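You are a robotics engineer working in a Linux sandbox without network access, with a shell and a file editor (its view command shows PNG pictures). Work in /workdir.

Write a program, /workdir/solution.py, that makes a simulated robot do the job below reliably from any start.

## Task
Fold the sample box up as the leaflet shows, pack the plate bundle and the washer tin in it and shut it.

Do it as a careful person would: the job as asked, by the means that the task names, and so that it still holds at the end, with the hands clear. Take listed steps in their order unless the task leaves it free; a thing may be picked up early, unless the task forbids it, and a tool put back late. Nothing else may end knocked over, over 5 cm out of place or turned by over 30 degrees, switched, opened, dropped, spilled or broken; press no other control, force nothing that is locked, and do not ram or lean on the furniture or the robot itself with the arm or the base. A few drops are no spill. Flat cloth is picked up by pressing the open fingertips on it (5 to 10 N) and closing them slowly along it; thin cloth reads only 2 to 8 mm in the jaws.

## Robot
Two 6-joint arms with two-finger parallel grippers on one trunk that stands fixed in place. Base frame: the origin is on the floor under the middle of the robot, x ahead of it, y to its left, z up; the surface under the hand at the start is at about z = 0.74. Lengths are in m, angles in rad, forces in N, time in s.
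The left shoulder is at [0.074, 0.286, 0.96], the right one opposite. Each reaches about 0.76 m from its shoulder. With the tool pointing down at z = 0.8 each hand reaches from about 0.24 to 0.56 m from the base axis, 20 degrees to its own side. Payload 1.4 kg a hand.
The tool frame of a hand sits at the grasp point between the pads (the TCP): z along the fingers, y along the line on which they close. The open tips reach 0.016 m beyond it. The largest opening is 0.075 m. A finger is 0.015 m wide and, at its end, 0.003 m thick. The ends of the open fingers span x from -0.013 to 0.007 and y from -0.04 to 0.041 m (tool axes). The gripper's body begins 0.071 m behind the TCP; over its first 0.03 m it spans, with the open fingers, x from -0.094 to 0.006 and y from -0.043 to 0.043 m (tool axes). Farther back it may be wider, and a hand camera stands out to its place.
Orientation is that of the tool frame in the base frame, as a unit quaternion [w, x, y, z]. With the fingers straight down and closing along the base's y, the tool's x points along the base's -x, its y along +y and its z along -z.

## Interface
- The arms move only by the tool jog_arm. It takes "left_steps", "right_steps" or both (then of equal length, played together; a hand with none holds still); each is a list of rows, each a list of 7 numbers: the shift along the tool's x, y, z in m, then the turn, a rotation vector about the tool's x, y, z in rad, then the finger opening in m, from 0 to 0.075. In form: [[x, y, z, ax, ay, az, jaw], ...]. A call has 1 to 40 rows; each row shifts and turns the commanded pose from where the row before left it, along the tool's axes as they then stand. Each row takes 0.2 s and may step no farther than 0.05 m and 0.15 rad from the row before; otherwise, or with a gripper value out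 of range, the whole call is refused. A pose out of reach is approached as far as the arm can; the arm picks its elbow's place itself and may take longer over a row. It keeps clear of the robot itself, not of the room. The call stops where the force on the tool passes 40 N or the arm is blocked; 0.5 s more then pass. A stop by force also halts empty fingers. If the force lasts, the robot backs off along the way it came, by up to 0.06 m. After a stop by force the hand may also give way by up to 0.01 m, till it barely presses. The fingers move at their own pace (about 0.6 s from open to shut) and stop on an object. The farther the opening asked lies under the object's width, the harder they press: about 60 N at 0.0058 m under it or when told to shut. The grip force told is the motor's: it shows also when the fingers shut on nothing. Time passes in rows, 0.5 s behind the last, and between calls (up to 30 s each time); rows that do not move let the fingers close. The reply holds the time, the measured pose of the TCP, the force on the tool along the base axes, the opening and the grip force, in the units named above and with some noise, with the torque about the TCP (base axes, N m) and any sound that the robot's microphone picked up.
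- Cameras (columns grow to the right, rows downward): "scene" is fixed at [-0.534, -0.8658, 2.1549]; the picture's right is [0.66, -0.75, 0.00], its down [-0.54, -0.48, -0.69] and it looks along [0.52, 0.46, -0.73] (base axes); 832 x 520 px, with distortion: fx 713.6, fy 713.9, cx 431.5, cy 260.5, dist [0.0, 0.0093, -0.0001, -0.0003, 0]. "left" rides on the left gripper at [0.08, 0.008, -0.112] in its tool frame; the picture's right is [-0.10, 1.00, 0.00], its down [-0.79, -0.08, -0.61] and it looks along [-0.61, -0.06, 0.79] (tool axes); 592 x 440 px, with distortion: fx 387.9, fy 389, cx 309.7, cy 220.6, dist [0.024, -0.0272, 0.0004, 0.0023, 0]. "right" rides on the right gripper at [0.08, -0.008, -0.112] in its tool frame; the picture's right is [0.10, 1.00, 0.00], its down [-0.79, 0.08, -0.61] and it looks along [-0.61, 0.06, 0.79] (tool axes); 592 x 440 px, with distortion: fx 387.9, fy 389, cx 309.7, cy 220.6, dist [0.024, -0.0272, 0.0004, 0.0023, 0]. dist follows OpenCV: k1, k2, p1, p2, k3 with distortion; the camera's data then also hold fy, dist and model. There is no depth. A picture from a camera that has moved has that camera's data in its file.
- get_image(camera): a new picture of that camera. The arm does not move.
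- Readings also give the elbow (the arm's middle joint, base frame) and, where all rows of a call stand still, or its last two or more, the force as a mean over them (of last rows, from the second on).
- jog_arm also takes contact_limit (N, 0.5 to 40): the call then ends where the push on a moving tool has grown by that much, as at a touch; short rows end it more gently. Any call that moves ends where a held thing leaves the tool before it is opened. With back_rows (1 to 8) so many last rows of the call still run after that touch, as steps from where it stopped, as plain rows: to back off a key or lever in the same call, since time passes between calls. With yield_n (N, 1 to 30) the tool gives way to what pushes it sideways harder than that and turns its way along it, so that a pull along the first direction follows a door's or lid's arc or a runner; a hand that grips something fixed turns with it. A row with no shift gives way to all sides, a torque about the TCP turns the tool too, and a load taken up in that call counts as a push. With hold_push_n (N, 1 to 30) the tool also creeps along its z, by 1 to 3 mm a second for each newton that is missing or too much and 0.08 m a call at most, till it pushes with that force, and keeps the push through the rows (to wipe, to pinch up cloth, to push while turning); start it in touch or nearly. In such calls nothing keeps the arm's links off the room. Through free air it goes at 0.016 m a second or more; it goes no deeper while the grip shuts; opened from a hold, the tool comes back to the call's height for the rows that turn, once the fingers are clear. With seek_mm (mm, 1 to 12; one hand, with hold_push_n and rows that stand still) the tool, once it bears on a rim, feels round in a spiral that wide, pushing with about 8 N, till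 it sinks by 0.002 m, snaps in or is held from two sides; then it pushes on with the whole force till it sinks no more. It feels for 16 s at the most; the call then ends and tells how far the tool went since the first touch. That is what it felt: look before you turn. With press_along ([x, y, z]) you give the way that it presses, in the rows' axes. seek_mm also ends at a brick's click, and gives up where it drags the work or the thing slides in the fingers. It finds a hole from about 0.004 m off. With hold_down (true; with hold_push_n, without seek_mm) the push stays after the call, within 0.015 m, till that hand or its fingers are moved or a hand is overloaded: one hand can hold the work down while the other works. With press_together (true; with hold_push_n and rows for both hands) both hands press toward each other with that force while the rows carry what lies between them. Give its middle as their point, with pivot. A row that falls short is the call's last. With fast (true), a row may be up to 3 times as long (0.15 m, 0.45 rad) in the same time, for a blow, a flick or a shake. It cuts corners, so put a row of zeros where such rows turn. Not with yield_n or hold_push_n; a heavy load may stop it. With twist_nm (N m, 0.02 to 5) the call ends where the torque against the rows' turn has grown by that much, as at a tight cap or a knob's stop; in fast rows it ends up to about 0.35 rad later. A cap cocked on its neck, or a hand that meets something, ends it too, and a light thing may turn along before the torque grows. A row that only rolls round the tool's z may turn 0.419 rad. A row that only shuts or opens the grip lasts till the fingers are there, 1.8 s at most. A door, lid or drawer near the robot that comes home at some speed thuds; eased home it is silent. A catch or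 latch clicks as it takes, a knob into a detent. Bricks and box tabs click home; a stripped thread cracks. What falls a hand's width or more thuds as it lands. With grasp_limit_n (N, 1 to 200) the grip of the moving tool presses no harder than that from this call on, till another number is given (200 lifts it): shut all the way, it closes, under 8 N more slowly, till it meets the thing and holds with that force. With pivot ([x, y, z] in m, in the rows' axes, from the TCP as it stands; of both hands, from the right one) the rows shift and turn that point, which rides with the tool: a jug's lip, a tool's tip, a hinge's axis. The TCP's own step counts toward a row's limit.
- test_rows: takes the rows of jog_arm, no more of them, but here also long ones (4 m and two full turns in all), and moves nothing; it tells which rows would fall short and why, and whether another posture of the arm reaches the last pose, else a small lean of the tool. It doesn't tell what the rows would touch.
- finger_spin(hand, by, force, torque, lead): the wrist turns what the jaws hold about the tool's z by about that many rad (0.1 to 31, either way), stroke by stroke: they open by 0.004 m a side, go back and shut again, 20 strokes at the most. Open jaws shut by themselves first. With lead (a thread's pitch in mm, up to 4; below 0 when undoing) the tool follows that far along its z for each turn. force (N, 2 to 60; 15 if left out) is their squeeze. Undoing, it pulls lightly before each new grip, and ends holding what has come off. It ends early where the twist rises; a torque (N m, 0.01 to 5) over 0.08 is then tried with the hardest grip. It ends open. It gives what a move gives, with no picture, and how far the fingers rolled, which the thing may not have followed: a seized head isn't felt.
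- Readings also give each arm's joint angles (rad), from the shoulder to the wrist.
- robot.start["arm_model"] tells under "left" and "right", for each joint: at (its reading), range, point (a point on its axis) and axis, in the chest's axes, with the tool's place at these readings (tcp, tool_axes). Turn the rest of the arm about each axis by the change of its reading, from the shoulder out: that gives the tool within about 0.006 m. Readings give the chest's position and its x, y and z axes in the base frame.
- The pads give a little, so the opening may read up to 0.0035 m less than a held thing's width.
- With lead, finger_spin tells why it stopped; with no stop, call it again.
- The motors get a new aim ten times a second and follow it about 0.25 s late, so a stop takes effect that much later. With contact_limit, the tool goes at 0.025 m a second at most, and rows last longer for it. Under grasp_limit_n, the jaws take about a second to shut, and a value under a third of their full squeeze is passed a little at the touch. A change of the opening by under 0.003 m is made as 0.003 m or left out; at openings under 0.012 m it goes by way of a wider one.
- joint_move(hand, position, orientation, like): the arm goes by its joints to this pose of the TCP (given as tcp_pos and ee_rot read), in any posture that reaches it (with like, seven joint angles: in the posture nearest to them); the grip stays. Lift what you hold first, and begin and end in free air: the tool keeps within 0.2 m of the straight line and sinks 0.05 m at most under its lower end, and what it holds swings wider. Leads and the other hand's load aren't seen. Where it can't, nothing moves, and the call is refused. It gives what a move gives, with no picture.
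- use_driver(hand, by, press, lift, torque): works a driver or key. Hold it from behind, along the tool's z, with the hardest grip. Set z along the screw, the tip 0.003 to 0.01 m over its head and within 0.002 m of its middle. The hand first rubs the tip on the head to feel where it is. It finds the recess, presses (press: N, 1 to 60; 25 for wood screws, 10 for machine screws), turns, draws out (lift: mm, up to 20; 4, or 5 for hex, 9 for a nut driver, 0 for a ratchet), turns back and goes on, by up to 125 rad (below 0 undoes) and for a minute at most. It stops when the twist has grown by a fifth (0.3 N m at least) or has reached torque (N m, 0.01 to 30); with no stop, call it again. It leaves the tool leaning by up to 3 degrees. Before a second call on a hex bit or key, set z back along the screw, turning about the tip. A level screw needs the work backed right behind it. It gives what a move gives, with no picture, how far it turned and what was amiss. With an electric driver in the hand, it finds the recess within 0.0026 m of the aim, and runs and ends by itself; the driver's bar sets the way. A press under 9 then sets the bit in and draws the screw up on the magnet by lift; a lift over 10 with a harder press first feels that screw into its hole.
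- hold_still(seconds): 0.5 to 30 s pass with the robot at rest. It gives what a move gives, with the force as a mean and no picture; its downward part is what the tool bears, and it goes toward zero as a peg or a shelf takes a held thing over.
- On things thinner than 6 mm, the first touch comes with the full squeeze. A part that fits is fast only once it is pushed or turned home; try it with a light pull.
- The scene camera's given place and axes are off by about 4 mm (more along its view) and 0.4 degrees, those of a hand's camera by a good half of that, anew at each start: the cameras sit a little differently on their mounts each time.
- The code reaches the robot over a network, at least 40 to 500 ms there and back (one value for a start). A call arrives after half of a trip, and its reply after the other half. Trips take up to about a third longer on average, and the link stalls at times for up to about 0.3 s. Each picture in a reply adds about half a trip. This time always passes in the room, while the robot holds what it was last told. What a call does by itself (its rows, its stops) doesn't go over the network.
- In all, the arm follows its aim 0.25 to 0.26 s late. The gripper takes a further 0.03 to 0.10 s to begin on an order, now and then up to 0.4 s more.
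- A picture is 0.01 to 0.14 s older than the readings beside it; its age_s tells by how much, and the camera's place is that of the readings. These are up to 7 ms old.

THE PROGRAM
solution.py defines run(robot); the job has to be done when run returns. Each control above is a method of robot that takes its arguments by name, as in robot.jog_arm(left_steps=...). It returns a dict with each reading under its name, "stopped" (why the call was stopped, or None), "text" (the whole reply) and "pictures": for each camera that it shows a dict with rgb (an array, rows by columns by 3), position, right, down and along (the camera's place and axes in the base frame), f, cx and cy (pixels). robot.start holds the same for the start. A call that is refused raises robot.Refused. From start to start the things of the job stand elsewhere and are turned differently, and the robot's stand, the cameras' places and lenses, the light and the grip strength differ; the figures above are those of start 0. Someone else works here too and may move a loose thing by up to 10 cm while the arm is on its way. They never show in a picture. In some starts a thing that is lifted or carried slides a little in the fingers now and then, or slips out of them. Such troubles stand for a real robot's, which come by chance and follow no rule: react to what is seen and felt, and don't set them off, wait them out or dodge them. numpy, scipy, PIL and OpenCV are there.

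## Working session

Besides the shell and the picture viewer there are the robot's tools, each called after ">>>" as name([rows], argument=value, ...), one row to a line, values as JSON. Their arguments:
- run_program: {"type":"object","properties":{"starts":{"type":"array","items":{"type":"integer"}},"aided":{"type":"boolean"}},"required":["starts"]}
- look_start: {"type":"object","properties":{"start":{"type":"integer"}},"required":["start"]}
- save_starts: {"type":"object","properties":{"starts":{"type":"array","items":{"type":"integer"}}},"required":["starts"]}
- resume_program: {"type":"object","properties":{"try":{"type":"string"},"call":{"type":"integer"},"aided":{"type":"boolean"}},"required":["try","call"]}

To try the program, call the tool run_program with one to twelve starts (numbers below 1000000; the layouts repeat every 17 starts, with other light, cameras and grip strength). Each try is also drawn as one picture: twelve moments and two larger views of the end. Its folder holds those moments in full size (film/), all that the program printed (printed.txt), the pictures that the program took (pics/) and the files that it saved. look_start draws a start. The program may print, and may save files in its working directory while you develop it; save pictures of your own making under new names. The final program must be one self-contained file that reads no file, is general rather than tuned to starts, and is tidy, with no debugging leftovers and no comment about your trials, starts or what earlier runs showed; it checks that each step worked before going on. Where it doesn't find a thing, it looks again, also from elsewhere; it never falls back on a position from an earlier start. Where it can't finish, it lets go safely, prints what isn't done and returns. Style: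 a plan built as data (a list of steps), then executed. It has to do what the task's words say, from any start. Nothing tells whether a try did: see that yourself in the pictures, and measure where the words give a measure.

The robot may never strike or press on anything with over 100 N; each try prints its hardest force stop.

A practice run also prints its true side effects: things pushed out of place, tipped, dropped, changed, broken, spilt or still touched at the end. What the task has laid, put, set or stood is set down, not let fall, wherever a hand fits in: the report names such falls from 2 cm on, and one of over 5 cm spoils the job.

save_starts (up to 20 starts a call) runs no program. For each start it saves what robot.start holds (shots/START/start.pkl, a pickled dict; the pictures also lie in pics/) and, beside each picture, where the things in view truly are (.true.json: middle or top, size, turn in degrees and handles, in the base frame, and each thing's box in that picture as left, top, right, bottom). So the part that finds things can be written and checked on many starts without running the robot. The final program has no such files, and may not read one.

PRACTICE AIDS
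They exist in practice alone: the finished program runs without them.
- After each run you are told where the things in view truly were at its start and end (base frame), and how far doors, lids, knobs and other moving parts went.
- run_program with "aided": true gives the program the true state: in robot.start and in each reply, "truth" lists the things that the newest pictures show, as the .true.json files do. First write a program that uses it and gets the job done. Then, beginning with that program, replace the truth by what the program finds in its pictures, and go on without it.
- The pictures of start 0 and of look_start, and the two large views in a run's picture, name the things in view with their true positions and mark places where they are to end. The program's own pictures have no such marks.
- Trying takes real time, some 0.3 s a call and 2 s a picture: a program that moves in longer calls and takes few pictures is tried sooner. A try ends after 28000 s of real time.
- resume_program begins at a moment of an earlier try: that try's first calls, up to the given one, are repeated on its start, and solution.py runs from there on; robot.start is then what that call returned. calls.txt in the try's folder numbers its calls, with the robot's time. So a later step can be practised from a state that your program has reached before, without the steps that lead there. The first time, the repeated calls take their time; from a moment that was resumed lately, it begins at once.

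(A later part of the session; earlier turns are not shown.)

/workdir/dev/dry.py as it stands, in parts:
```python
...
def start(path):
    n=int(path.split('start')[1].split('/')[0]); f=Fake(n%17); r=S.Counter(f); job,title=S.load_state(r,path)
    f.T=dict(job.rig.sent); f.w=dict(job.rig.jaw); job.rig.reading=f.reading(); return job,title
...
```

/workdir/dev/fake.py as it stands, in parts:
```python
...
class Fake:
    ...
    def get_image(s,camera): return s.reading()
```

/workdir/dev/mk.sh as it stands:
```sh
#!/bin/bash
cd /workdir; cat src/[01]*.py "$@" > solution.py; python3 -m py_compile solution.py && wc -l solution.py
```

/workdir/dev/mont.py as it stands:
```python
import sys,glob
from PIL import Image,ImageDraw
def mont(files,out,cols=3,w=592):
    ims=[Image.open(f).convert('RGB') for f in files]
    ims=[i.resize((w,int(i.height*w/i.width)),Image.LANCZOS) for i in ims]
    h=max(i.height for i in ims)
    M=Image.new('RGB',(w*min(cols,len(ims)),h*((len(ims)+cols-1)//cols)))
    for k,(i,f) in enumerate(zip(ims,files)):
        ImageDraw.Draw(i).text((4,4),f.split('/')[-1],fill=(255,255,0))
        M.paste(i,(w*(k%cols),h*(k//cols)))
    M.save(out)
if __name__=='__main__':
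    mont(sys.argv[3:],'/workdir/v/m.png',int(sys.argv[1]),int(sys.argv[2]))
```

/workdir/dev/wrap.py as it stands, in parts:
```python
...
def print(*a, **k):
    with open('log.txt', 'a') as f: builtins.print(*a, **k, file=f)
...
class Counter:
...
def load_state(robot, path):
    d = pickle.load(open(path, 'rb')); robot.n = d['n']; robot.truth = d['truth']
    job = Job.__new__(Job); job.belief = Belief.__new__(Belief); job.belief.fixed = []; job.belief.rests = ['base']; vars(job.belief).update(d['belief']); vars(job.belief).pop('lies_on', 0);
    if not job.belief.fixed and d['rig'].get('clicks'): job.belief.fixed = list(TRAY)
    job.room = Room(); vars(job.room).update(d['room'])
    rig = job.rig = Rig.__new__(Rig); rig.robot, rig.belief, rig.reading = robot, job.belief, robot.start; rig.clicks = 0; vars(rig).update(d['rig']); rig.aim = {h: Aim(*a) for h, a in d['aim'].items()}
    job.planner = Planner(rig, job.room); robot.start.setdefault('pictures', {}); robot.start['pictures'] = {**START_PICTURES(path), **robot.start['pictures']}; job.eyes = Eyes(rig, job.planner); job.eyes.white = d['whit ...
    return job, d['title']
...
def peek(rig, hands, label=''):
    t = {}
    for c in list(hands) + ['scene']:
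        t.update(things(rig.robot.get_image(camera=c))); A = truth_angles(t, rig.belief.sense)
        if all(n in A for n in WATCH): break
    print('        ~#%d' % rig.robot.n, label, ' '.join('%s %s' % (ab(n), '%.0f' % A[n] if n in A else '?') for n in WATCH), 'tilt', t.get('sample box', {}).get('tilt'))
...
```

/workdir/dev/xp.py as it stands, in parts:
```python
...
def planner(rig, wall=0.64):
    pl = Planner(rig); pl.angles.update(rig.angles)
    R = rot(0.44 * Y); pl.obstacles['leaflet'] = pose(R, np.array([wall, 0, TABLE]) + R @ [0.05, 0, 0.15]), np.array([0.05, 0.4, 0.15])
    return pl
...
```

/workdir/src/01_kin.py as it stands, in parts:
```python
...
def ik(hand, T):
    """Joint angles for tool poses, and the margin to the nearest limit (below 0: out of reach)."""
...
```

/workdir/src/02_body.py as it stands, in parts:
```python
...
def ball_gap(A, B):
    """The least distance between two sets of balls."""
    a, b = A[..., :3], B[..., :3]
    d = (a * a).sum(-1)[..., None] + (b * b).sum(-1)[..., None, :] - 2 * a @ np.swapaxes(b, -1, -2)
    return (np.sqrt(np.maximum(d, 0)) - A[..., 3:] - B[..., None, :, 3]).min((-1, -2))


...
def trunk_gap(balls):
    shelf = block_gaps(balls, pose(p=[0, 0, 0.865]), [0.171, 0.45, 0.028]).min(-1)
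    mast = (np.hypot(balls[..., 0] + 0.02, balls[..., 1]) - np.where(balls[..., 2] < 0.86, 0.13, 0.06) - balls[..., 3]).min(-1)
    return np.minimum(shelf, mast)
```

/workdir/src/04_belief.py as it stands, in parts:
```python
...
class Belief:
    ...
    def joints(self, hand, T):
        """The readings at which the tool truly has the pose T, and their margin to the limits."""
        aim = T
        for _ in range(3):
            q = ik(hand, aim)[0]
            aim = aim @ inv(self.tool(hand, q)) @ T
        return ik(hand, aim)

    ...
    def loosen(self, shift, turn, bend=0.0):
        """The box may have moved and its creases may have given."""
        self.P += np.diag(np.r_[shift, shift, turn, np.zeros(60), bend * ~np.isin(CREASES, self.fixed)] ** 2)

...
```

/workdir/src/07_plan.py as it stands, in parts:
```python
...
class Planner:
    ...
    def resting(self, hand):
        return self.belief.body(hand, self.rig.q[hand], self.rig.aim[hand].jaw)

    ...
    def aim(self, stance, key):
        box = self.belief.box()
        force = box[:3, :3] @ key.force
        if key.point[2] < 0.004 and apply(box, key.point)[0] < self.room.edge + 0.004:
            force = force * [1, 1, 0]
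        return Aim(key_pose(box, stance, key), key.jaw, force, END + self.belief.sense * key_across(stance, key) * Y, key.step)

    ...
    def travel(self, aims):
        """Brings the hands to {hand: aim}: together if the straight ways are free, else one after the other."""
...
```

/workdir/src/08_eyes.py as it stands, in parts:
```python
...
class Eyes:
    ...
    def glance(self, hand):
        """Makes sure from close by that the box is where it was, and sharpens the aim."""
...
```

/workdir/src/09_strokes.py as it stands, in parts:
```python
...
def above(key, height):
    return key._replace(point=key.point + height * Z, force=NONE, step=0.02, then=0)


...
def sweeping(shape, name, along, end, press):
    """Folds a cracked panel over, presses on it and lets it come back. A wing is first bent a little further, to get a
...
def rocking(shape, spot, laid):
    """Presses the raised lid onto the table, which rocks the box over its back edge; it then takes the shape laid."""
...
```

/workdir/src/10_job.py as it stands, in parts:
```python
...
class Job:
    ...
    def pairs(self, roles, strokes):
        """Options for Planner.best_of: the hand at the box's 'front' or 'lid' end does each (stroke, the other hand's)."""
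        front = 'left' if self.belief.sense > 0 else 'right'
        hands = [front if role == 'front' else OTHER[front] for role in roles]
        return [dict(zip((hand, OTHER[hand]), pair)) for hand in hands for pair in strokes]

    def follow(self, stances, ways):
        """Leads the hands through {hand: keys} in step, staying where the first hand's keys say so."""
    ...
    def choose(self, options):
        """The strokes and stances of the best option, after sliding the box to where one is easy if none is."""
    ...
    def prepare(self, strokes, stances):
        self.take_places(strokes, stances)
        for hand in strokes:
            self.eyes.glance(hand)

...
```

View /workdir/v/m.png

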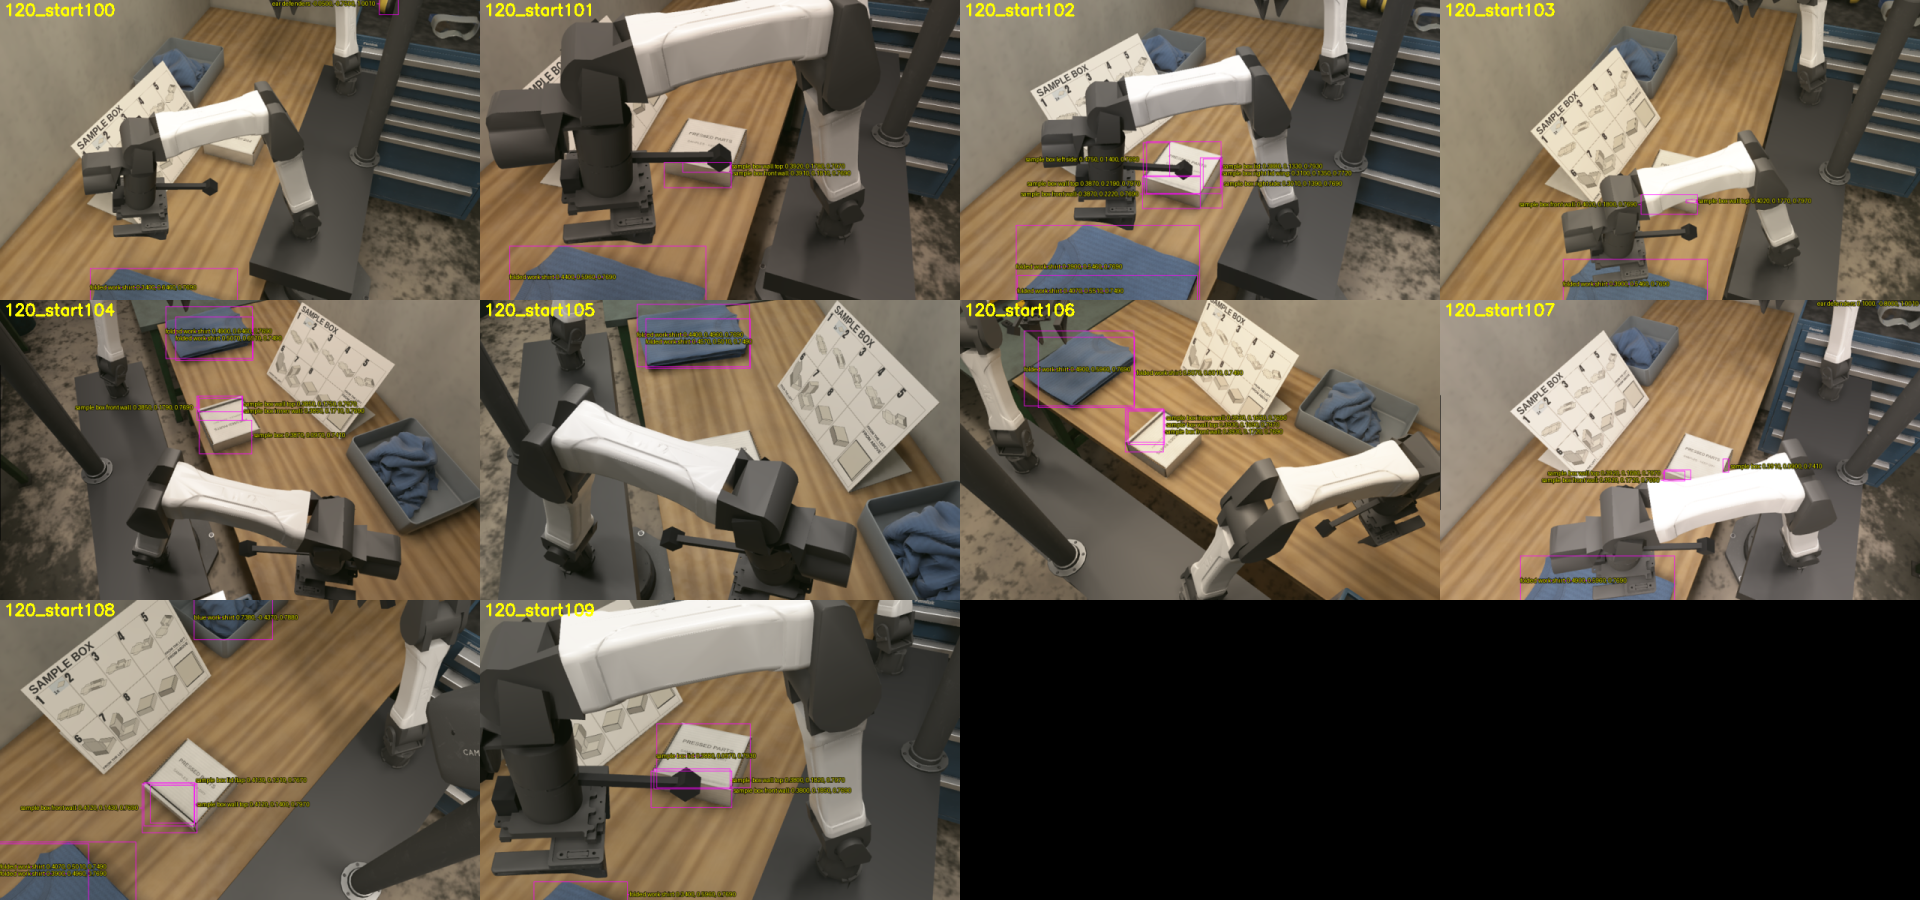

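```bash
cd /workdir; grep -A22 "fold the near wing in attempt 0" runs/120_start103/log.txt | cut -c1-190; echo; grep -A14 "fold the near wing in attempt 0" runs/120_start109/log.txt | cut -c1-190; echo; grep -A16 "fold the near wing in attempt 0" runs/120_start102/log.txt | cut -c1-190; sed -n '252,256p' runs/120_start103/calls.txt | cut -c1-300
```

```text
=== #248 801s fold the near wing in attempt 0
    plan cost 1.6 option 1 of 3 {'r': ([-0.06, -0.64, -0.76], [0.08, 0.76, -0.64]), 'l': ([-0.2, 0.0, -0.98], [0.98, -0.01, -0.2])} at [395.8  94.4] 3.4s
    fit #250 l 44/49 [-1.4 -2.5 -0.3] 0.1s
      #251 l aim [-20.  145.    3.4] miss [ 2.   1.1 -0.3] F [ 0.2 -0.3 21. ] w35.1
    fit #253 r 29/44 [ 1.1 -0.2  0.5] 0.1s
  !! #254 stopped in row 8 (right hand): the force on the tool passed its limit at 40 N (the readings are from
fold the near wing in: an arm was stopped: stopped in row 8 (right hand): the force on the tool passed its limit at 40 N (the readings are from after the stop); the commanded pose is now the
      #259 l aim [-15.7 145.3  34. ] miss [-0.2  0.5 -1.6] F [-1.1  2.7 -0.9] w35.1
      #260 l aim [-11.7 145.2  63.8] miss [-0.3  1.8 -0.7] F [-2.9  2.8  0. ] w35.1
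      #261 l aim [ -7.7 145.1  93.5] miss [-0.5 -0.7 -0.9] F [-1.6  2.   0.4] w35.1
      #262 r aim [123.4 230.8  34.5] miss [ 1.4  0.6 -0.5] F [ 0.7 -0.5 -1. ] w44.9
      #263 r aim [127.9 244.4  60.9] miss [-0.6  0.1  0.9] F [-1.3 -0.7 -0.7] w44.9
      #264 r aim [132.4 257.9  87.3] miss [-0.5 -0.2  0. ] F [ 0.2  0.2 -0.1] w44.9
      #265 r aim [136.9 271.5 113.7] miss [0.2 0.7 0.5] F [ 0.1  0.5 -0.1] w44.9
    fit #268 r 55/84 [ 0.8 -0.2 -0.1] 0.1s
    fit #269 l 109/144 [0.4 0.9 0.5] 0.1s
  #269 852s cpu83  back wall [397.7  94.1 181.1] err None tilt None
      bw 33 flap 9 nw 10 nbe 89 fw 103 fbe 85
=== #269 852s fold the near wing in attempt 1
    plan cost 3.2 option 1 of 3 {'r': ([-0.06, -0.64, -0.76], [0.08, 0.76, -0.64]), 'l': ([0.13, 0.46, -0.88], [-0.24, -0.84, -0.48])} at [397.7  94.1] 3.9s
    fit #271 l 77/77 [-0.7  1.4  0.6] 0.1s
      #272 l aim [-20. 145.   4.] miss [2.2 0.5 0.8] F [-1.5  1.5 18.5] w35.1
    fit #274 r 43/60 [-1.3 -0.1  0.5] 0.1s

=== #272 853s fold the near wing in attempt 0
    plan cost 1.1 option 1 of 3 {'r': ([-0.06, -0.64, -0.76], [0.08, 0.76, -0.64]), 'l': ([-0.2, 0.0, -0.98], [0.98, -0.01, -0.2])} at [395.6  99.1] 4.2s
    fit #274 l 48/53 [ 0.1 -0.7  0.2] 0.1s
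      #275 l aim [-20.  145.    3.4] miss [0.  4.3 0.4] F [-2.   1.4 21.6] w35.0
    fit #277 r 29/44 [ 0.2 -0.2  0.7] 0.1s
  !! #278 stopped in row 8 (right hand): the force on the tool passed its limit at 40 N (the readings are from
fold the near wing in: an arm was stopped: stopped in row 8 (right hand): the force on the tool passed its limit at 40 N (the readings are from after the stop); the commanded pose is now the
      #283 l aim [-17.5 149.3  33.5] miss [-0.4 -0.2 -0.7] F [-1.2  1.9 -0.4] w35.0
      #284 l aim [-13.6 149.2  63.3] miss [ 0.5 -0.2 -1.4] F [-1.   1.3 -0.4] w35.0
      #285 l aim [ -9.7 149.2  93. ] miss [ 0.2 -0.7 -1.8] F [ 0.6 -0.7 -0.9] w35.0
      #286 r aim [124.4 228.   33.9] miss [ 2.1  0.6 -0. ] F [ 0.3 -0.7 -0.6] w44.9
      #287 r aim [128.8 241.6  60.3] miss [ 0.6 -0.4  0.1] F [ 0.2 -0.3 -0.2] w44.9
      #288 r aim [133.2 255.3  86.6] miss [ 0.5 -0.3  0.8] F [-1.1 -0.3  0.6] w44.9
      #289 r aim [137.6 268.9 113. ] miss [ 1.1 -0.5  0.1] F [ 0.6 -0.1 -0.2] w44.9
    fit #292 r 55/84 [ 1.1 -0.8 -0. ] 0.1s

=== #260 771s fold the near wing in attempt 0
    plan cost 0.9 option 1 of 3 {'r': ([-0.06, -0.64, -0.76], [0.08, 0.76, -0.64]), 'l': ([-0.2, 0.0, -0.98], [0.98, -0.01, -0.2])} at [404.7 123.5] 2.9s
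    fit #262 l 43/47 [-0.9 -1.6 -0.7] 0.1s
      #263 l aim [-20.  145.    3.4] miss [-1.5 -3.7  1.2] F [ 0.1 -1.3 24.9] w35.0
    fit #265 r 25/41 [ 0.2 -0.   0.5] 0.1s
      #266 r aim [138.6 213.    1.3] miss [0.3 2.1 2.4] F [1.5 2.1 8.1] w44.8
      #268 r aim [ 58.1 213.   18.1] miss [-12.2   5.3  -8. ] F [-0.8 -2.   2.7] w20.4
      #270 r aim [ 65.8 213.   87.1] miss [-2.8  0.2  0.5] F [-0.4 -0.  -0.7] w20.4
      #272 l aim [-20.  130.7  92.6] miss [ 0.5 -2.2 -0.3] F [ 0.1  0.2 -1.7] w35.0
    fit #274 r 140/178 [-0.9  0.3  0.2] 0.1s
    fit #275 l 120/150 [1.3 0.5 0.6] 0.1s
  #275 833s cpu104  back wall [404.6 123.5 178.5] err None tilt None
      bw 33 flap 9 nw 104 nbe 88 fw 103 fbe 85
=== #275 833s fold the flap in attempt 0
    plan cost 0.1 option 0 of 2 {'r': ([-0.1, -0.01, -1.0], [0.99, 0.1, -0.1]), 'l': ([0.05, 0.09, -1.0], [0.51, 0.85, 0.1])} at [404.6 123.5] 0.9s
    fit #277 l 33/44 [ 0.5 -1.2 -0.9] 0.1s
      #278 l aim [  0.  160.    3.8] miss [-0.7 -4.2 -0.2] F [ 0.7 -0.6 24.3] w35.0
252 826.2 s jog_arm
253 826.6 s get_image
254 829.4 s jog_arm
255 830.5 s joint_move
256 831.6 s joint_move
```

```bash
cd /workdir; grep -A32 "pack the plate bundle attempt 0" runs/120_start102/log.txt | cut -c1-170
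```

```text
=== #296 905s pack the plate bundle attempt 0
    plan cost 0.1 option 1 of 16 {'r': ([-0.0, -0.39, -0.92], [0.0, 0.92, -0.39])} at [402.2 123.8] 0.1s
    spot #298 plate bundle [ 350.6 -310.7  145.6] None
    plan cost 0.1 option 1 of 16 {'r': ([-0.0, -0.39, -0.92], [0.0, 0.92, -0.39])} at [402.2 123.8] 0.1s
    spot #300 plate bundle [ 352.9 -312.3  146. ] None
      #301 r aim [ 35.7 437.5   3.8] miss [ 1.6  0.2 -0.9] F [-0.3 -0.   0.1] w75.0
      #302 r grip 0 -> 46.5
      #303 r aim [ 35.7 437.5  83.8] miss [-0.6  0.3 -0.9] F [-1.4 -1.  -5.3] w46.5
  !! #304 stopped in row 9 (right hand): the held thing left the tool; the commanded pose is now the measured 
  ** #304 heard: thud
pack the plate bundle: an arm was stopped: stopped in row 9 (right hand): the held thing left the tool; the commanded pose is now the measured one
      #309 r grip 25 -> 24.9
    fit #311 l 150/222 [ 0.4 -0.3 -0.5] 0.1s
    fit #312 r 98/167 [ 1.  -0.3 -0.1] 0.1s
  #312 931s cpu114  base [402.4 123.4 178.3] err None tilt None
      bw 33 flap 69 nw 103 nbe 87 fw 104 fbe 85
=== #312 931s pack the plate bundle attempt 1
    spot #315 plate bundle None None
    spot #318 plate bundle [ 462.5 -205.1   23.1] None
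    plan cost 0.8 option 0 of 16 {'r': ([-0.0, -0.3, -0.96], [0.0, 0.96, -0.3])} at [402.4 123.4] 0.9s
    spot #320 plate bundle [ 461.3 -207.5   22.6] None
      #321 r aim [-68.5 329.    3.6] miss [ 0.9  0.  -0.6] F [0.1 0.2 1.3] w75.0
      #322 r grip 0 -> 46.5
      #323 r aim [-68.5 329.   83.6] miss [ 2.3  2.1 -3.3] F [-0.1  0.2 -5.2] w46.5
    fit #325 r 22/42 [0. 0. 0.] 0.0s
      #326 r aim [33.   5.   7.1] miss [ 3.4  1.3 -2.1] F [ 0.2  0.5 -2.8] w46.5
      #327 r grip 59 -> 59.4
      #328 r aim [ 33.    5.  107.1] miss [ 1.2 -0.5 -2.8] F [-0.   0.2 -0.9] w59.4
    spot #331 plate bundle [365.8 117.6  88.9] None
    fit #333 l 154/224 [-3.6  6.9 -0.1] 0.1s
    fit #334 r 72/134 [-0.  0.  0.] 0.0s
    fit #333 l 155/224 [-2.2 -4.1 -0.1] 0.1s
    fit #334 r 73/134 [-0.  0.  0.] 0.1s
```

```bash
cd /workdir; sed -n '120,200p' dev/wrap.py | cut -c1-260; cat src/02_body.py; grep "^edge" runs/120_start10[239]/log.txt; ls runs/120_start103/film runs/120_start103/pics | tr '\n' ' ' | cut -c1-1500
```

```text
    robot = Counter(robot); plan = logged_plan(stop); first = 0
    if tries: plan = [s._replace(tries=tries) for s in plan]
    if resume:
        job, title = load_state(robot, resume); first = [s.title for s in plan].index(title)
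    else: job = Job(robot)
    undone = None
    try:
        for step in plan[first:]:
            if step.title == stop: job.take_stock(); save_state(job, stop); break
            if not job.achieve(step, plan) and not step.can_wait: undone = step.title; break
        with suppress(Failure): job.planner.travel(PARK)
    except Enough: pass
    except Exception: print(traceback.format_exc()); undone = 'CRASH'
    print('END', undone, '%.0fs' % robot.t); builtins.print('END', undone)
WATCH = []
def peek(rig, hands, label=''):
    t = {}
    for c in list(hands) + ['scene']:
        t.update(things(rig.robot.get_image(camera=c))); A = truth_angles(t, rig.belief.sense)
        if all(n in A for n in WATCH): break
    print('        ~#%d' % rig.robot.n, label, ' '.join('%s %s' % (ab(n), '%.0f' % A[n] if n in A else '?') for n in WATCH), 'tilt', t.get('sample box', {}).get('tilt'))
def watch(*names, hands=None):
    WATCH[:] = names
    def move(self, ways, **k):
        for aims in zip(*ways.values()):
            move_logged(self, {h: [a] for h, a in zip(ways, aims)}, **k); peek(self, ways)
    def grip(self, hand, *a, **k):
        w = grip_logged(self, hand, *a, **k); peek(self, [hand]); return w
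    Rig.move = lambda self, ways, **k: (move if hands is None or set(ways) & set(hands) else move_logged)(self, ways, **k); Rig.grip = grip
def report(rig, room, label=''):
    b = rig.belief; t = rig.robot.truth; A = truth_angles(t, b.sense); S = b.shape; p = truth_place(b, rig.robot.fresh, {**S, **A}); old = {n: rig.robot.n - rig.robot.when.get(tname(n, b.sense), 0) > 3 for n in CREASES}
    print('  #%d %.0fs cpu%.0f' % (rig.robot.n, rig.robot.t, time.process_time()), label, b.lies_on, b.x[:3] * [1000, 1000, 57.3], 'err', None if p is None else (b.x[:3] - p) * [1000, 1000, 57.3], 'tilt', t.get('sample box', {}).get('tilt'))
    print('     ', ' '.join('%s %.0f%s' % (ab(n), S[n], '(%.0f%s)' % (A[n], '~' if old[n] else '!!' * int(abs(A[n] - S[n]) > 6)) if n in A else '') for n in CREASES if max(abs(S[n]), abs(A.get(n, 0))) > 2 and not (n in b.fixed and abs(A.get(n, 90) - 90) < 4)))
def report_items(rig, room):
    t = rig.robot.truth
    for n in ITEMS: print('     ', n, room.items[n] * [1000, 1000, 57.3] if n in room.items else None, n in t and (t[n]['centre'], t[n]['yaw'], t[n].get('tilt')))
def save_map(room, name='map.png'):
    cv2.imwrite(name, np.dstack([(room.low == 0) * 150, np.broadcast_to((room.XS < room.edge)[:, None], room.low.shape) * 100, (room.tall == 0) * 255]).astype(np.uint8)[::-1, ::-1])


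# ---------------------------------------------------------------- the robot's shape, as balls (x, y, z, radius)

def row_of_balls(a, b, r0, r1, n):
    return np.linspace(np.r_[a, r0], np.r_[b, r1], n)


UPPER_ARM = row_of_balls([0, 0, 0.09], [0, 0, 0.264], 0.042, 0.042, 5)
FOREARM = np.vstack([row_of_balls([0, 0, 0.01], [0.05, 0, 0.06], 0.045, 0.04, 3),
                     row_of_balls([0.09, 0, 0.06], [0.245, 0, 0.06], 0.033, 0.038, 6)])
GUARDED_FOREARM = FOREARM + [0, 0, 0, 0.012]
WRIST = np.array([[0.025, 0, 0.04, 0.035], [0.074, 0, 0.055, 0.036], [0.074, 0, 0.075, 0.036]])
PALM = np.vstack([row_of_balls([-0.044, 0, -0.185], [-0.044, 0, -0.115], 0.034, 0.034, 4),
                  row_of_balls([0.005, 0, -0.124], [0.065, 0, -0.122], 0.009, 0.009, 5), [[0.088, 0, -0.122, 0.018]]]
                 + [row_of_balls([-0.082, y, -0.085], [-0.006, y, -0.085], 0.016, 0.016, 4) for y in (-0.03, 0, 0.03)])
FINGER = np.vstack([row_of_balls([0.003, 0.002, 0.013], [0.0, 0.008, -0.064], 0.003, 0.009, 9),
                    row_of_balls([-0.004, 0.002, 0.013], [-0.036, 0.005, -0.032], 0.003, 0.006, 7),
                    row_of_balls([-0.048, 0.007, -0.046], [-0.086, 0.008, -0.062], 0.007, 0.009, 4), [[-0.025, 0.007, -0.055, 0.01]]])


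def as_balls(points, radius=0.0):
    return np.concatenate([points, np.full(points.shape[:-1] + (1,), radius)], -1)


def placed(T, balls):
    P = apply(T, balls[:, :3])
    return np.concatenate([P, np.broadcast_to(balls[:, 3:], P.shape[:-1] + (1,))], -1)


def hand_balls(jaw):
    finger = FINGER + [0, jaw / 2, 0, 0]
    return np.vstack([finger, finger * [1, -1, 1, 1], PALM])


def arm_balls(hand, q, jaw, forearm=FOREARM):
    F = chain(hand, q)
    return np.concatenate([placed(F[6], hand_balls(jaw)), placed(F[3], WRIST), placed(F[2], forearm), placed(F[1], UPPER_ARM)], -2)


def ball_gap(A, B):
    """The least distance between two sets of balls."""
    a, b = A[..., :3], B[..., :3]
    d = (a * a).sum(-1)[..., None] + (b * b).sum(-1)[..., None, :] - 2 * a @ np.swapaxes(b, -1, -2)
    return (np.sqrt(np.maximum(d, 0)) - A[..., 3:] - B[..., None, :, 3]).min((-1, -2))


def block_gaps(balls, T, half):
    """The distance of each ball from a block with this pose and these half sizes."""
    d = np.abs((balls[..., :3] - T[:3, 3]) @ T[:3, :3]) - half
    return np.linalg.norm(np.maximum(d, 0), axis=-1) + np.minimum(d.max(-1), 0) - balls[..., 3]


def trunk_gap(balls):
    shelf = block_gaps(balls, pose(p=[0, 0, 0.865]), [0.171, 0.45, 0.028]).min(-1)
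    mast = (np.hypot(balls[..., 0] + 0.02, balls[..., 1]) - np.where(balls[..., 2] < 0.86, 0.13, 0.06) - balls[..., 3]).min(-1)
    return np.minimum(shelf, mast)
runs/120_start102/log.txt:edge 0.185 station [405. 120. 180.]
runs/120_start103/log.txt:edge 0.170 station [400.  90. 180.]
runs/120_start109/log.txt:edge 0.165 station [400.  90. 180.]
runs/120_start103/film: 00_0s.png 01_39s.png 02_74s.png 03_119s.png 04_191s.png 05_280s.png 06_354s.png 07_497s.png 08_682s.png 09_844s.png 10_992s.png 11_1148s.png  runs/120_start103/pics: 000_left.json 000_left.png 000_right.json 000_right.png 000_scene.json 000_scene.png 004_left.json 004_left.png 006_right.json 006_right.png 008_left.json 008_left.png 010_right.json 010_right.png 013_left.json 013_left.png 014_right.json 014_right.png 017_left.json 017_left.png 018_right.json 018_right.png 021_left.json 021_left.png 022_right.json 022_right.png 025_left.json 025_left.png 026_right.json 026_right.png 029_right.json 029_right.png 031_right.json 031_right.png 033_right.json 033_right.png 036_right.json 036_right.png 049_right.json 049_right.png 052_left.json 052_left.png 053_right.json 053_right.png 057_left.json 057_left.png 058_right.json 058_right.png 061_left.json 061_left.png 062_right.json 062_right.png 066_left.json 066_left.png 067_right.json 067_right.png 070_left.json 070_left.png 071_right.json 071_right.png 075_left.json 075_left.png 076_right.json 076_right.png 080_right.json 080_right.png 081_left.json 081_left.png 094_left.json 094_left.png 095_right.json 095_right.png 097_left.json 097_left.png 098_right.json 098_right.png 109_left.json 109_left.png 110_right.json 110_right.png 112_right.json 112_right.png 113_left.json 113_left.png 122_left.json 122_left.png 124_right.json 124_right.png 127_left.json 127_left.png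 128_right.json 128_right.png 139_left.json 13
```

```bash
cd /workdir; cat > dev/x.py <<'EOF'
def run(robot):
    job, _ = load_state(Counter(robot), '/workdir/runs/120_start103/state0248.pkl')
    belief = job.belief; name, s = 'near wing', -1
    laid = {**belief.shape, 'held': 'back wall', 'lid': 0}
    holds = [rocking(belief.shape, spot, {**laid, name: 155}) for spot in ((0.02 * s, 0.145),)]
    strokes, stances = job.choose(job.pairs(('lid',), [(sweeping(laid, name, 0, 155, 11), hold) for hold in holds]))
    (hand, stroke), (other, hold) = strokes.items()
    job.prepare({other: hold}, stances)
    belief.rests = ['back wall']
    job.follow(stances, {other: hold.keys})
    belief.loosen(0.002, 0.015, 0.03)
    job.planner.travel({hand: job.planner.aim(stances[hand], stroke.keys[0])})
    job.eyes.glance(hand)
    for h in (0.07, 0.05, 0.035, 0.02, 0.01, 0.0):
        try: job.follow(stances, {hand: [above(stroke.keys[2], h)]})
        except Failure as e: print(e)
        r = job.rig.reading; print(r['text'][:900] if r['stopped'] else '', 'q', job.rig.joints(hand) * 57.3, 'elbow', np.array(r['right_elbow']) * 1000, 'trunk', trunk_gap(job.planner.resting(hand)) * 1000, 'arms', ball_gap(job.planner.resting(hand), job.planner.resting(other)) * 1000)
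    peek(job.rig, [hand, other]); job.rig.robot.get_image(camera='scene')
EOF
dev/mk.sh dev/wrap.py dev/x.py
```

```text
2481 solution.py
```

>>> resume_program(try="120_start103", call=248)

```text
start 103: the program ran to its end; ended at 830 s after 13 calls; force stops 0; side effects: sample box back is still touched; sample box lid is still touched; picture: runs/121_start103/film.png
truly, at the start (base frame, m): sample box middle [0.411, 0.174, 0.741], turned 177.0 degrees; plate bundle middle [0.301, -0.339, 0.748], turned 134.0 degrees; sample box inside top [0.411, 0.172, 0.743], turned 177.0 degrees; washer tin middle [0.417, -0.276, 0.748], turned -96.0 degrees; sample box right back ear middle [0.292, 0.072, 0.741], turned to 0.0 degrees (shut 90.0, open 0.0); sample box right side middle [0.297, 0.179, 0.741], turned to -0.0 degrees (shut 90.0, open 0.0); sample box back wall middle [0.406, 0.065, 0.741], turned to -0.0 degrees (shut 90.0, open 0.0); sample box right lid wing middle [0.298, -0.038, 0.741], turned to 0.0 degrees (shut 90.0, open 0.0); sample box lid middle [0.401, -0.039, 0.741], turned to 0.0 degrees (shut 90.0, open 0.0); sample box right front ear middle [0.302, 0.287, 0.741], turned to -0.0 degrees (shut 90.0, open 0.0); sample box lid flap middle [0.396, -0.138, 0.741], turned to 0.0 degrees (shut 90.0, open 0.0); sample box front wall middle [0.416, 0.283, 0.741], turned to -0.0 degrees (shut 90.0, open 0.0); sample box left back ear middle [0.52, 0.062, 0.741], turned to 0.0 degrees (shut 90.0, open 0.0); sample box left side middle [0.525, 0.169, 0.741], turned to -0.0 degrees (shut 90.0, open 0.0); sample box wall top middle [0.417, 0.314, 0.741], turned to -0.0 degrees (shut 90.0, open 0.0); sample box left lid wing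 middle [0.504, -0.047, 0.741], turned to 0.0 degrees (shut 90.0, open 0.0)
truly, at the end (base frame, m): sample box middle [0.405, 0.082, 0.786], turned -180.0 degrees; sample box inside top [0.405, 0.08, 0.786], turned -180.0 degrees; sample box right lid wing middle [0.303, -0.122, 0.745], turned to 10.5 degrees (shut 90.0, open 0.0); sample box back wall middle [0.406, -0.015, 0.741], turned to 32.7 degrees (shut 90.0, open 0.0); sample box left back ear middle [0.463, -0.001, 0.765], turned to 85.0 degrees (shut 90.0, open 0.0); sample box lid middle [0.406, -0.119, 0.741], turned to 0.1 degrees (shut 90.0, open 0.0); sample box right back ear middle [0.348, 0.001, 0.766], turned to 89.5 degrees (shut 90.0, open 0.0); sample box left lid wing middle [0.483, -0.122, 0.762], turned to 103.2 degrees (shut 90.0, open 0.0); sample box left side middle [0.492, 0.067, 0.809], turned to 89.7 degrees (shut 90.0, open 0.0); sample box lid flap middle [0.406, -0.218, 0.745], turned to 8.0 degrees (shut 90.0, open 0.0); sample box right side middle [0.319, 0.067, 0.809], turned to 89.9 degrees (shut 90.0, open 0.0); sample box inner wall middle [0.405, 0.13, 0.849], turned to 89.7 degrees (shut 90.0, open 0.0); sample box wall top middle [0.405, 0.118, 0.874], turned to 89.6 degrees (shut 90.0, open 0.0); sample box front wall middle [0.405, 0.136, 0.853], turned to 89.5 degrees (shut 90.0, open 0.0); folding leaflet middle [0.683, 0.025, 0.873], turned -98.0 degrees
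truly, parts that move: sample box right back ear turns from 90 (shut) to 0 (open) degrees: 0 at the start, -6.8 to 159.9 on the way, 89.5 at the end; sample box right side turns from 90 (shut) to 0 (open) degrees: -0 at the start, -0 to 138 on the way, 89.9 at the end; sample box back wall turns from 90 (shut) to 0 (open) degrees: -0 at the start, -3.4 to 89.5 on the way, 32.7 at the end; sample box right lid wing turns from 90 (shut) to 0 (open) degrees: 0 at the start, 0 to 44 on the way, 10.5 at the end; sample box lid turns from 90 (shut) to 0 (open) degrees: 0 at the start, -1.3 to 12.5 on the way, 0.1 at the end; sample box right front ear turns from 90 (shut) to 0 (open) degrees: -0 at the start, -6.9 to 156.9 on the way, 89.6 at the end; sample box lid flap turns from 90 (shut) to 0 (open) degrees: 0 at the start, 0 to 35.6 on the way, 8 at the end; sample box front wall turns from 90 (shut) to 0 (open) degrees: -0 at the start, -0.1 to 90.5 on the way, 89.5 at the end
```

```bash
cd /workdir; cut -c1-200 runs/121_start103/log.txt; ls runs/121_start103/pics | grep png; P=runs/121_start103/pics; python3 dev/mont.py 2 700 $(ls $P/*.png | tail -4)
```

```text
    plan cost 1.6 option 0 of 1 {'r': ([-0.06, -0.64, -0.76], [0.08, 0.76, -0.64]), 'l': ([-0.2, 0.0, -0.98], [0.98, -0.01, -0.2])} at [395.8  94.4] 0.9s
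    fit #250 l 44/49 [-1.1 -2.4 -0.4] 0.1s
      #251 l aim [-20.  145.    3.4] miss [ 1.4  0.9 -0.3] F [-1.6  0.9 21.2] w35.1
    fit #253 r 29/44 [ 1.3 -0.4  0.3] 0.1s
      #254 r aim [139.7 213.   71.3] miss [ 0.7  1.2 -2.1] F [-0.3 -0.8 -0.1] w44.9
 q [ 25.7  -5.2 155.1  -1.8  31.3 -52.8] elbow [  56.1 -301.8 1223.1] trunk 45.64340915894859 arms 51.78148107232987
      #255 r aim [139.7 213.   51.3] miss [ 1.3  2.8 -2.3] F [-0.2  0.7  0.2] w44.9
 q [ 25.4   0.1 157.4  -9.4  31.4 -52.9] elbow [  78.1 -291.  1224.1] trunk 43.15412463558638 arms 51.875273240825884
      #256 r aim [139.7 213.   36.3] miss [ 1.   3.6 -2.1] F [-0.1 -0.4  1.9] w44.9
 q [ 25.2   4.6 158.7 -15.3  31.5 -53.1] elbow [  96.8 -282.  1222.9] trunk 41.577502004608355 arms 44.86401740613198
      #257 r aim [139.7 213.   21.3] miss [ 1.3  3.3 -1.7] F [-0.9  0.1  1.5] w44.9
 q [ 25.3   9.6 159.7 -21.3  31.4 -53. ] elbow [ 118.  -273.1 1219.9] trunk 40.543526322774454 arms 37.97892937954273
      #258 r aim [139.7 213.   11.3] miss [ 1.5  3.2 -2. ] F [ 1.1 -0.1  0.3] w44.9
 q [ 25.3  13.4 160.  -25.2  31.5 -53. ] elbow [ 133.3 -265.2 1216.9] trunk 40.54352766253809 arms 34.85236996474861
      #259 r aim [139.7 213.    1.3] miss [2.2 2.9 2.1] F [ 2.7  4.7 10.9] w44.9
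 q [ 25.1  15.8 160.4 -28.2  31.9 -53.1] elbow [ 142.9 -261.  1213.9] trunk 40.54352658712234 arms 33.242596009207844
        ~#260   tilt None
298_left.png
300_left.png
303_right.png
310_right.png
311_scene.png
```

View /workdir/v/m.png

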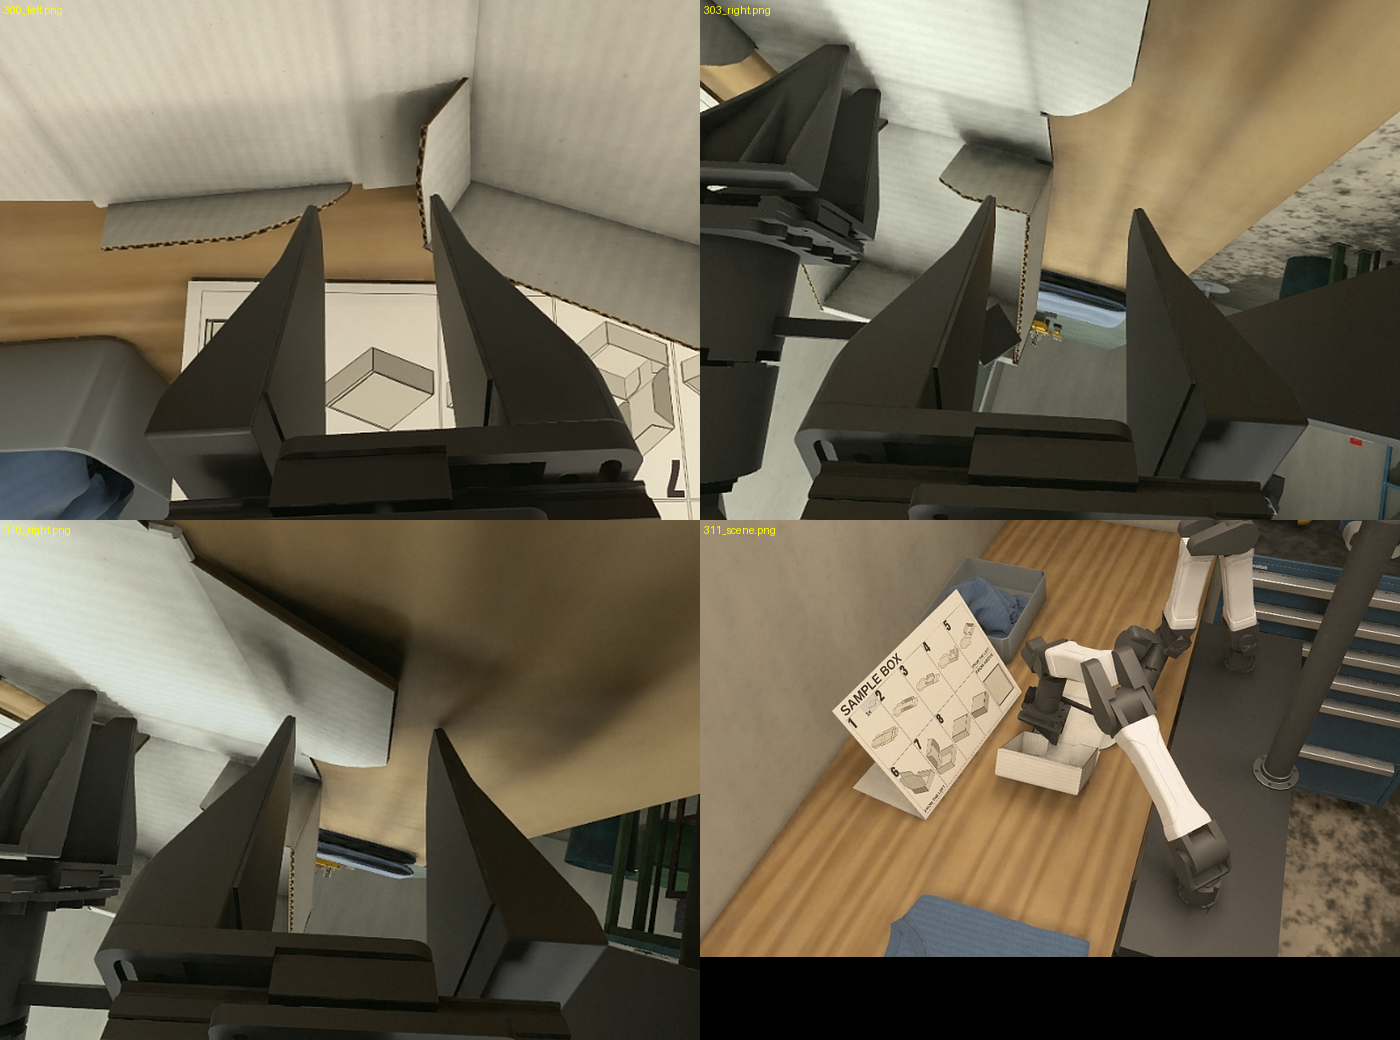

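```bash
cd /workdir; python3 - <<'EOF'
s=open('dev/x.py').read()
s=s[:s.index('    for h in (0.07')]+'''    rig = job.rig; _call = rig.call
    def call(control, **a):
        _call(control, **a); r = rig.reading
        if control == 'jog_arm':
            print(np.array(a.get('right_steps', [[0] * 7]))[:, :6] * 1000)
            print(r['stopped'], [l for l in r['text'].split('\\n') if l.startswith(('right', 'heard', 'note'))], 'q', rig.joints(hand) * 57.3, 'sent', ik(hand, rig.sent[hand])[0] * 57.3)
    rig.call = call
    try: job.follow(stances, {hand: stroke.keys[:3]})
    except Failure as e: print(e)
    peek(job.rig, [hand])
'''
open('dev/x.py','w').write(s)
EOF
dev/mk.sh dev/wrap.py dev/x.py; sed -n 60,150p src/01_kin.py
```

```text
2486 solution.py

def twist(v, centre):
    """A shift v[:3] with a turn v[3:] about a centre."""
    R = rot(v[..., 3:])
    return pose(R, centre - R @ centre + v[..., :3])


def small(v):
    return pose(rot(v[..., 3:]), v[..., :3])


def as_vector(T):
    return np.concatenate([T[..., :3, 3], rotvec(T[..., :3, :3])], -1)


def on_table(place):
    """The poses of things that lie at (x, y, yaw)."""
    place = np.asarray(place, float)
    return pose(rot(place[..., 2:3] * Z), place[..., :1] * X + place[..., 1:2] * Y + TABLE * Z)


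def grid(*axes):
    return np.stack(np.meshgrid(*axes, indexing='ij'), -1).reshape(-1, len(axes))


def frame(z, x_hint):
    z = unit(z)
    x = unit(x_hint - z * (x_hint * z).sum(-1, keepdims=True))
    return np.stack([x, np.cross(z, x), z], -1)


# ---------------------------------------------------------------- the arms' kinematics

SIDE = {'left': 1.0, 'right': -1.0}
OTHER = {'left': 'right', 'right': 'left'}
LIMITS = np.array([[-2.58, 2.58], [-1.536, 2.059], [0.035, 3.054], [-1.536, 1.536], [-1.536, 1.536], [-2.059, 2.059]])
STIFFNESS = np.array([80., 80., 80., 10., 10., 10.])
FLEX = np.array([0.0008, 0.0008, 0.0008, 0.011, 0.011, 0.011])
DEAD_BAND = np.array([0.002, 0.007, 0.005, 0.005, 0.004, 0.003])
AXES = np.array([Z, Y, Y, Y, Z, X])
LINKS = np.array([[0.02, 0, 0], [0, 0, 0.264], [0.245, 0, 0.06], [0.074, 0, 0], [0, 0, 0]])
FLANGE = pose([[0, 0, 1], [0, 1, 0], [-1, 0, 0]], [0.1663, 0, -0.044])
TIP = 0.016
END = np.array([0.0025, 0, TIP])


def shoulder(hand):
    return np.array([0.06, 0.3 * SIDE[hand], 0.96])


def chain(hand, q):
    """The frames of the six joints and of the tool."""
    q = np.asarray(q) - [0, 0, np.pi / 2, 0, 0, 0]
    frames = [pose(rot(q[..., :1] * Z), shoulder(hand))]
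    for j in range(1, 6):
        frames.append(frames[-1] @ pose(rot(q[..., j:j + 1] * AXES[j]), LINKS[j - 1]))
    return frames + [frames[-1] @ FLANGE]


def fk(hand, q):
    return chain(hand, q)[-1]


def ik(hand, T):
    """Joint angles for tool poses, and the margin to the nearest limit (below 0: out of reach)."""
    F = T @ inv(FLANGE)
    W = F[..., :3, 3] - shoulder(hand)
    yaw = np.arctan2(W[..., 1], W[..., 0])
    M = rot(-yaw[..., None] * Z) @ F[..., :3, :3]
    pitch = (np.arctan2(-M[..., 2, 0], M[..., 0, 0]) + 1) % (2 * np.pi) - 1
    r = np.hypot(W[..., 0], W[..., 1]) - 0.02 - 0.074 * np.cos(pitch)
    h = W[..., 2] + 0.074 * np.sin(pitch)
    a, b, d = 0.264, np.hypot(0.245, 0.06), np.hypot(r, h)
    bend = np.arccos(np.clip((d * d - a * a - b * b) / (2 * a * b), -1, 1))
    lift = np.arctan2(r, h) - np.arctan2(b * np.sin(bend), a + b * np.cos(bend))
    elbow = bend + np.arctan2(0.06, 0.245)
    q = np.stack([yaw, lift, elbow, pitch - lift - elbow + np.pi / 2, np.arcsin(np.clip(M[..., 1, 0], -1, 1)),
                  np.arctan2(-M[..., 1, 2], M[..., 1, 1])], -1)
    return q, np.minimum(np.minimum(q - LIMITS[:, 0], LIMITS[:, 1] - q).min(-1), (a + b - d) * 10)


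def torques(frames, point, force):
    """The joint torques with which a point of the hand exerts a force."""
    return np.stack([(np.cross(F[..., :3, :3] @ a, point - F[..., :3, 3]) * force).sum(-1) for F, a in zip(frames, AXES)], -1)


def weight_torques(frames):
    total = 0
    for link, mass, centre in ((1, 1.5, [0, 0, 0.13]), (2, 1.0, [0.12, 0, 0.055]), (3, 0.5, [0.06, 0, 0.05]), (6, 1.0, [-0.04, 0, -0.12])):
        total = total + torques(frames, apply(frames[link], centre), 9.81 * mass * Z) * (np.arange(6) <= link)
    return total
```

>>> resume_program(try="120_start103", call=248)

```text
start 103: the program ran to its end; ended at 825 s after 7 calls; force stops 0; side effects: sample box back is still touched; sample box lid is still touched; picture: runs/122_start103/film.png
truly, at the start (base frame, m): sample box middle [0.411, 0.174, 0.741], turned 177.0 degrees; plate bundle middle [0.301, -0.339, 0.748], turned 134.0 degrees; sample box inside top [0.411, 0.172, 0.743], turned 177.0 degrees; washer tin middle [0.417, -0.276, 0.748], turned -96.0 degrees; sample box right back ear middle [0.292, 0.072, 0.741], turned to 0.0 degrees (shut 90.0, open 0.0); sample box right side middle [0.297, 0.179, 0.741], turned to -0.0 degrees (shut 90.0, open 0.0); sample box back wall middle [0.406, 0.065, 0.741], turned to -0.0 degrees (shut 90.0, open 0.0); sample box right lid wing middle [0.298, -0.038, 0.741], turned to 0.0 degrees (shut 90.0, open 0.0); sample box lid middle [0.401, -0.039, 0.741], turned to 0.0 degrees (shut 90.0, open 0.0); sample box right front ear middle [0.302, 0.287, 0.741], turned to -0.0 degrees (shut 90.0, open 0.0); sample box lid flap middle [0.396, -0.138, 0.741], turned to 0.0 degrees (shut 90.0, open 0.0); sample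 box front wall middle [0.416, 0.283, 0.741], turned to -0.0 degrees (shut 90.0, open 0.0); sample box left back ear middle [0.52, 0.062, 0.741], turned to 0.0 degrees (shut 90.0, open 0.0); sample box left side middle [0.525, 0.169, 0.741], turned to -0.0 degrees (shut 90.0, open 0.0); sample box wall top middle [0.417, 0.314, 0.741], turned to -0.0 degrees (shut 90.0, open 0.0); sample box left lid wing middle [0.504, -0.047, 0.741], turned to 0.0 degrees (shut 90.0, open 0.0)
truly, at the end (base frame, m): sample box middle [0.405, 0.082, 0.786], turned -180.0 degrees; sample box inside top [0.405, 0.079, 0.786], turned -180.0 degrees; sample box right lid wing middle [0.303, -0.122, 0.745], turned to 10.5 degrees (shut 90.0, open 0.0); sample box back wall middle [0.406, -0.015, 0.741], turned to 32.8 degrees (shut 90.0, open 0.0); sample box left back ear middle [0.463, -0.001, 0.765], turned to 85.1 degrees (shut 90.0, open 0.0); sample box lid middle [0.406, -0.119, 0.741], turned to 0.1 degrees (shut 90.0, open 0.0); sample box right back ear middle [0.348, 0.001, 0.766], turned to 89.5 degrees (shut 90.0, open 0.0); sample box left lid wing middle [0.483, -0.122, 0.762], turned to 103.2 degrees (shut 90.0, open 0.0); sample box left side middle [0.492, 0.067, 0.809], turned to 89.7 degrees (shut 90.0, open 0.0); sample box lid flap middle [0.406, -0.218, 0.745], turned to 8.0 degrees (shut 90.0, open 0.0); sample box right side middle [0.319, 0.066, 0.809], turned to 89.9 degrees (shut 90.0, open 0.0); sample box inner wall middle [0.405, 0.129, 0.85], turned to 89.7 degrees (shut 90.0, open 0.0); sample box wall top middle [0.405, 0.118, 0.875], turned to 89.6 degrees (shut 90.0, open 0.0); sample box front wall middle [0.405, 0.135, 0.853], turned to 89.5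 degrees (shut 90.0, open 0.0); folding leaflet middle [0.683, 0.025, 0.873], turned -98.0 degrees
truly, parts that move: sample box right back ear turns from 90 (shut) to 0 (open) degrees: 0 at the start, 0 to 89.5 on the way, 89.5 at the end; sample box right side turns from 90 (shut) to 0 (open) degrees: -0 at the start, -0 to 89.9 on the way, 89.9 at the end; sample box back wall turns from 90 (shut) to 0 (open) degrees: -0 at the start, -0 to 32.8 on the way, 32.8 at the end; sample box right lid wing turns from 90 (shut) to 0 (open) degrees: 0 at the start, 0 to 10.5 on the way, 10.5 at the end; sample box lid turns from 90 (shut) to 0 (open) degrees: 0 at the start, -0.3 to 0.1 on the way, 0.1 at the end; sample box right front ear turns from 90 (shut) to 0 (open) degrees: -0 at the start, -0 to 89.6 on the way, 89.6 at the end; sample box lid flap turns from 90 (shut) to 0 (open) degrees: 0 at the start, 0 to 8 on the way, 8 at the end; sample box front wall turns from 90 (shut) to 0 (open) degrees: -0 at the start, -0 to 89.5 on the way, 89.5 at the end
```

```bash
cd /workdir; cut -c1-1200 runs/122_start103/log.txt
```

```text
    plan cost 1.6 option 0 of 1 {'r': ([-0.06, -0.64, -0.76], [0.08, 0.76, -0.64]), 'l': ([-0.2, 0.0, -0.98], [0.98, -0.01, -0.2])} at [395.8  94.4] 1.0s
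    fit #250 l 44/49 [-1.  -2.5 -0.4] 0.1s
      #251 l aim [-20.  145.    3.4] miss [ 2.8  0.6 -0.5] F [-0.6  0.1 21.5] w35.1
    fit #253 r 29/45 [ 1.2 -0.2  0.6] 0.1s
[[  2.5  -1.7   1.3 -12.9   7.    4.5]
 [ 15.4   5.2  14.8   0.2   0.2   0.4]
 [ 13.8   3.4  14.4   0.3   0.2   0.4]
 [ 13.8   3.5  14.4   0.2   0.2   0.4]
 [  2.3   0.6   2.4   0.    0.    0.1]
 [  2.3   0.6   2.4   0.    0.    0.1]
 [  2.3   0.6   2.4   0.    0.    0.1]]
None ['right_tcp_pos: [0.28, -0.1313, 0.7613]', 'right_ee_rot: [0.32, -0.644, 0.668, 0.193]', 'right_contact_force: [-1.0, -5.0, 10.2]', 'right_torque: [-0.09, 0.2, 0.1]', 'right_grip_width: 0.0449', 'right_finger_force: 0.1', 'right_joint angles: [0.443, 0.278, 0.0, 2.791, -0.483, 1.012, -0.929]', 'right_elbow: [0.144, -0.26, 1.2142]', "right joints allow a turn about the tool's z of: [1.222, -1.047]"] q [ 25.4  16.  160.  -27.8  31.9 -53.1] sent [ 26.2  -6.4 155.6  -2.3  31.2 -51.9]
      #254 r aim [139.7 213.    1.3] miss [1.6 1.4 2.2] F [ 1.1  5.  10.2] w44.9
        ~#255   tilt None
```

```bash
cd /workdir; cat > solution.py <<'EOF'
def run(robot):
    open('log.txt', 'w').write(robot.start['text'])
    for c in ('right', 'left', 'scene'):
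        robot.get_image(camera=c)
EOF
```

```text
(no output)
```

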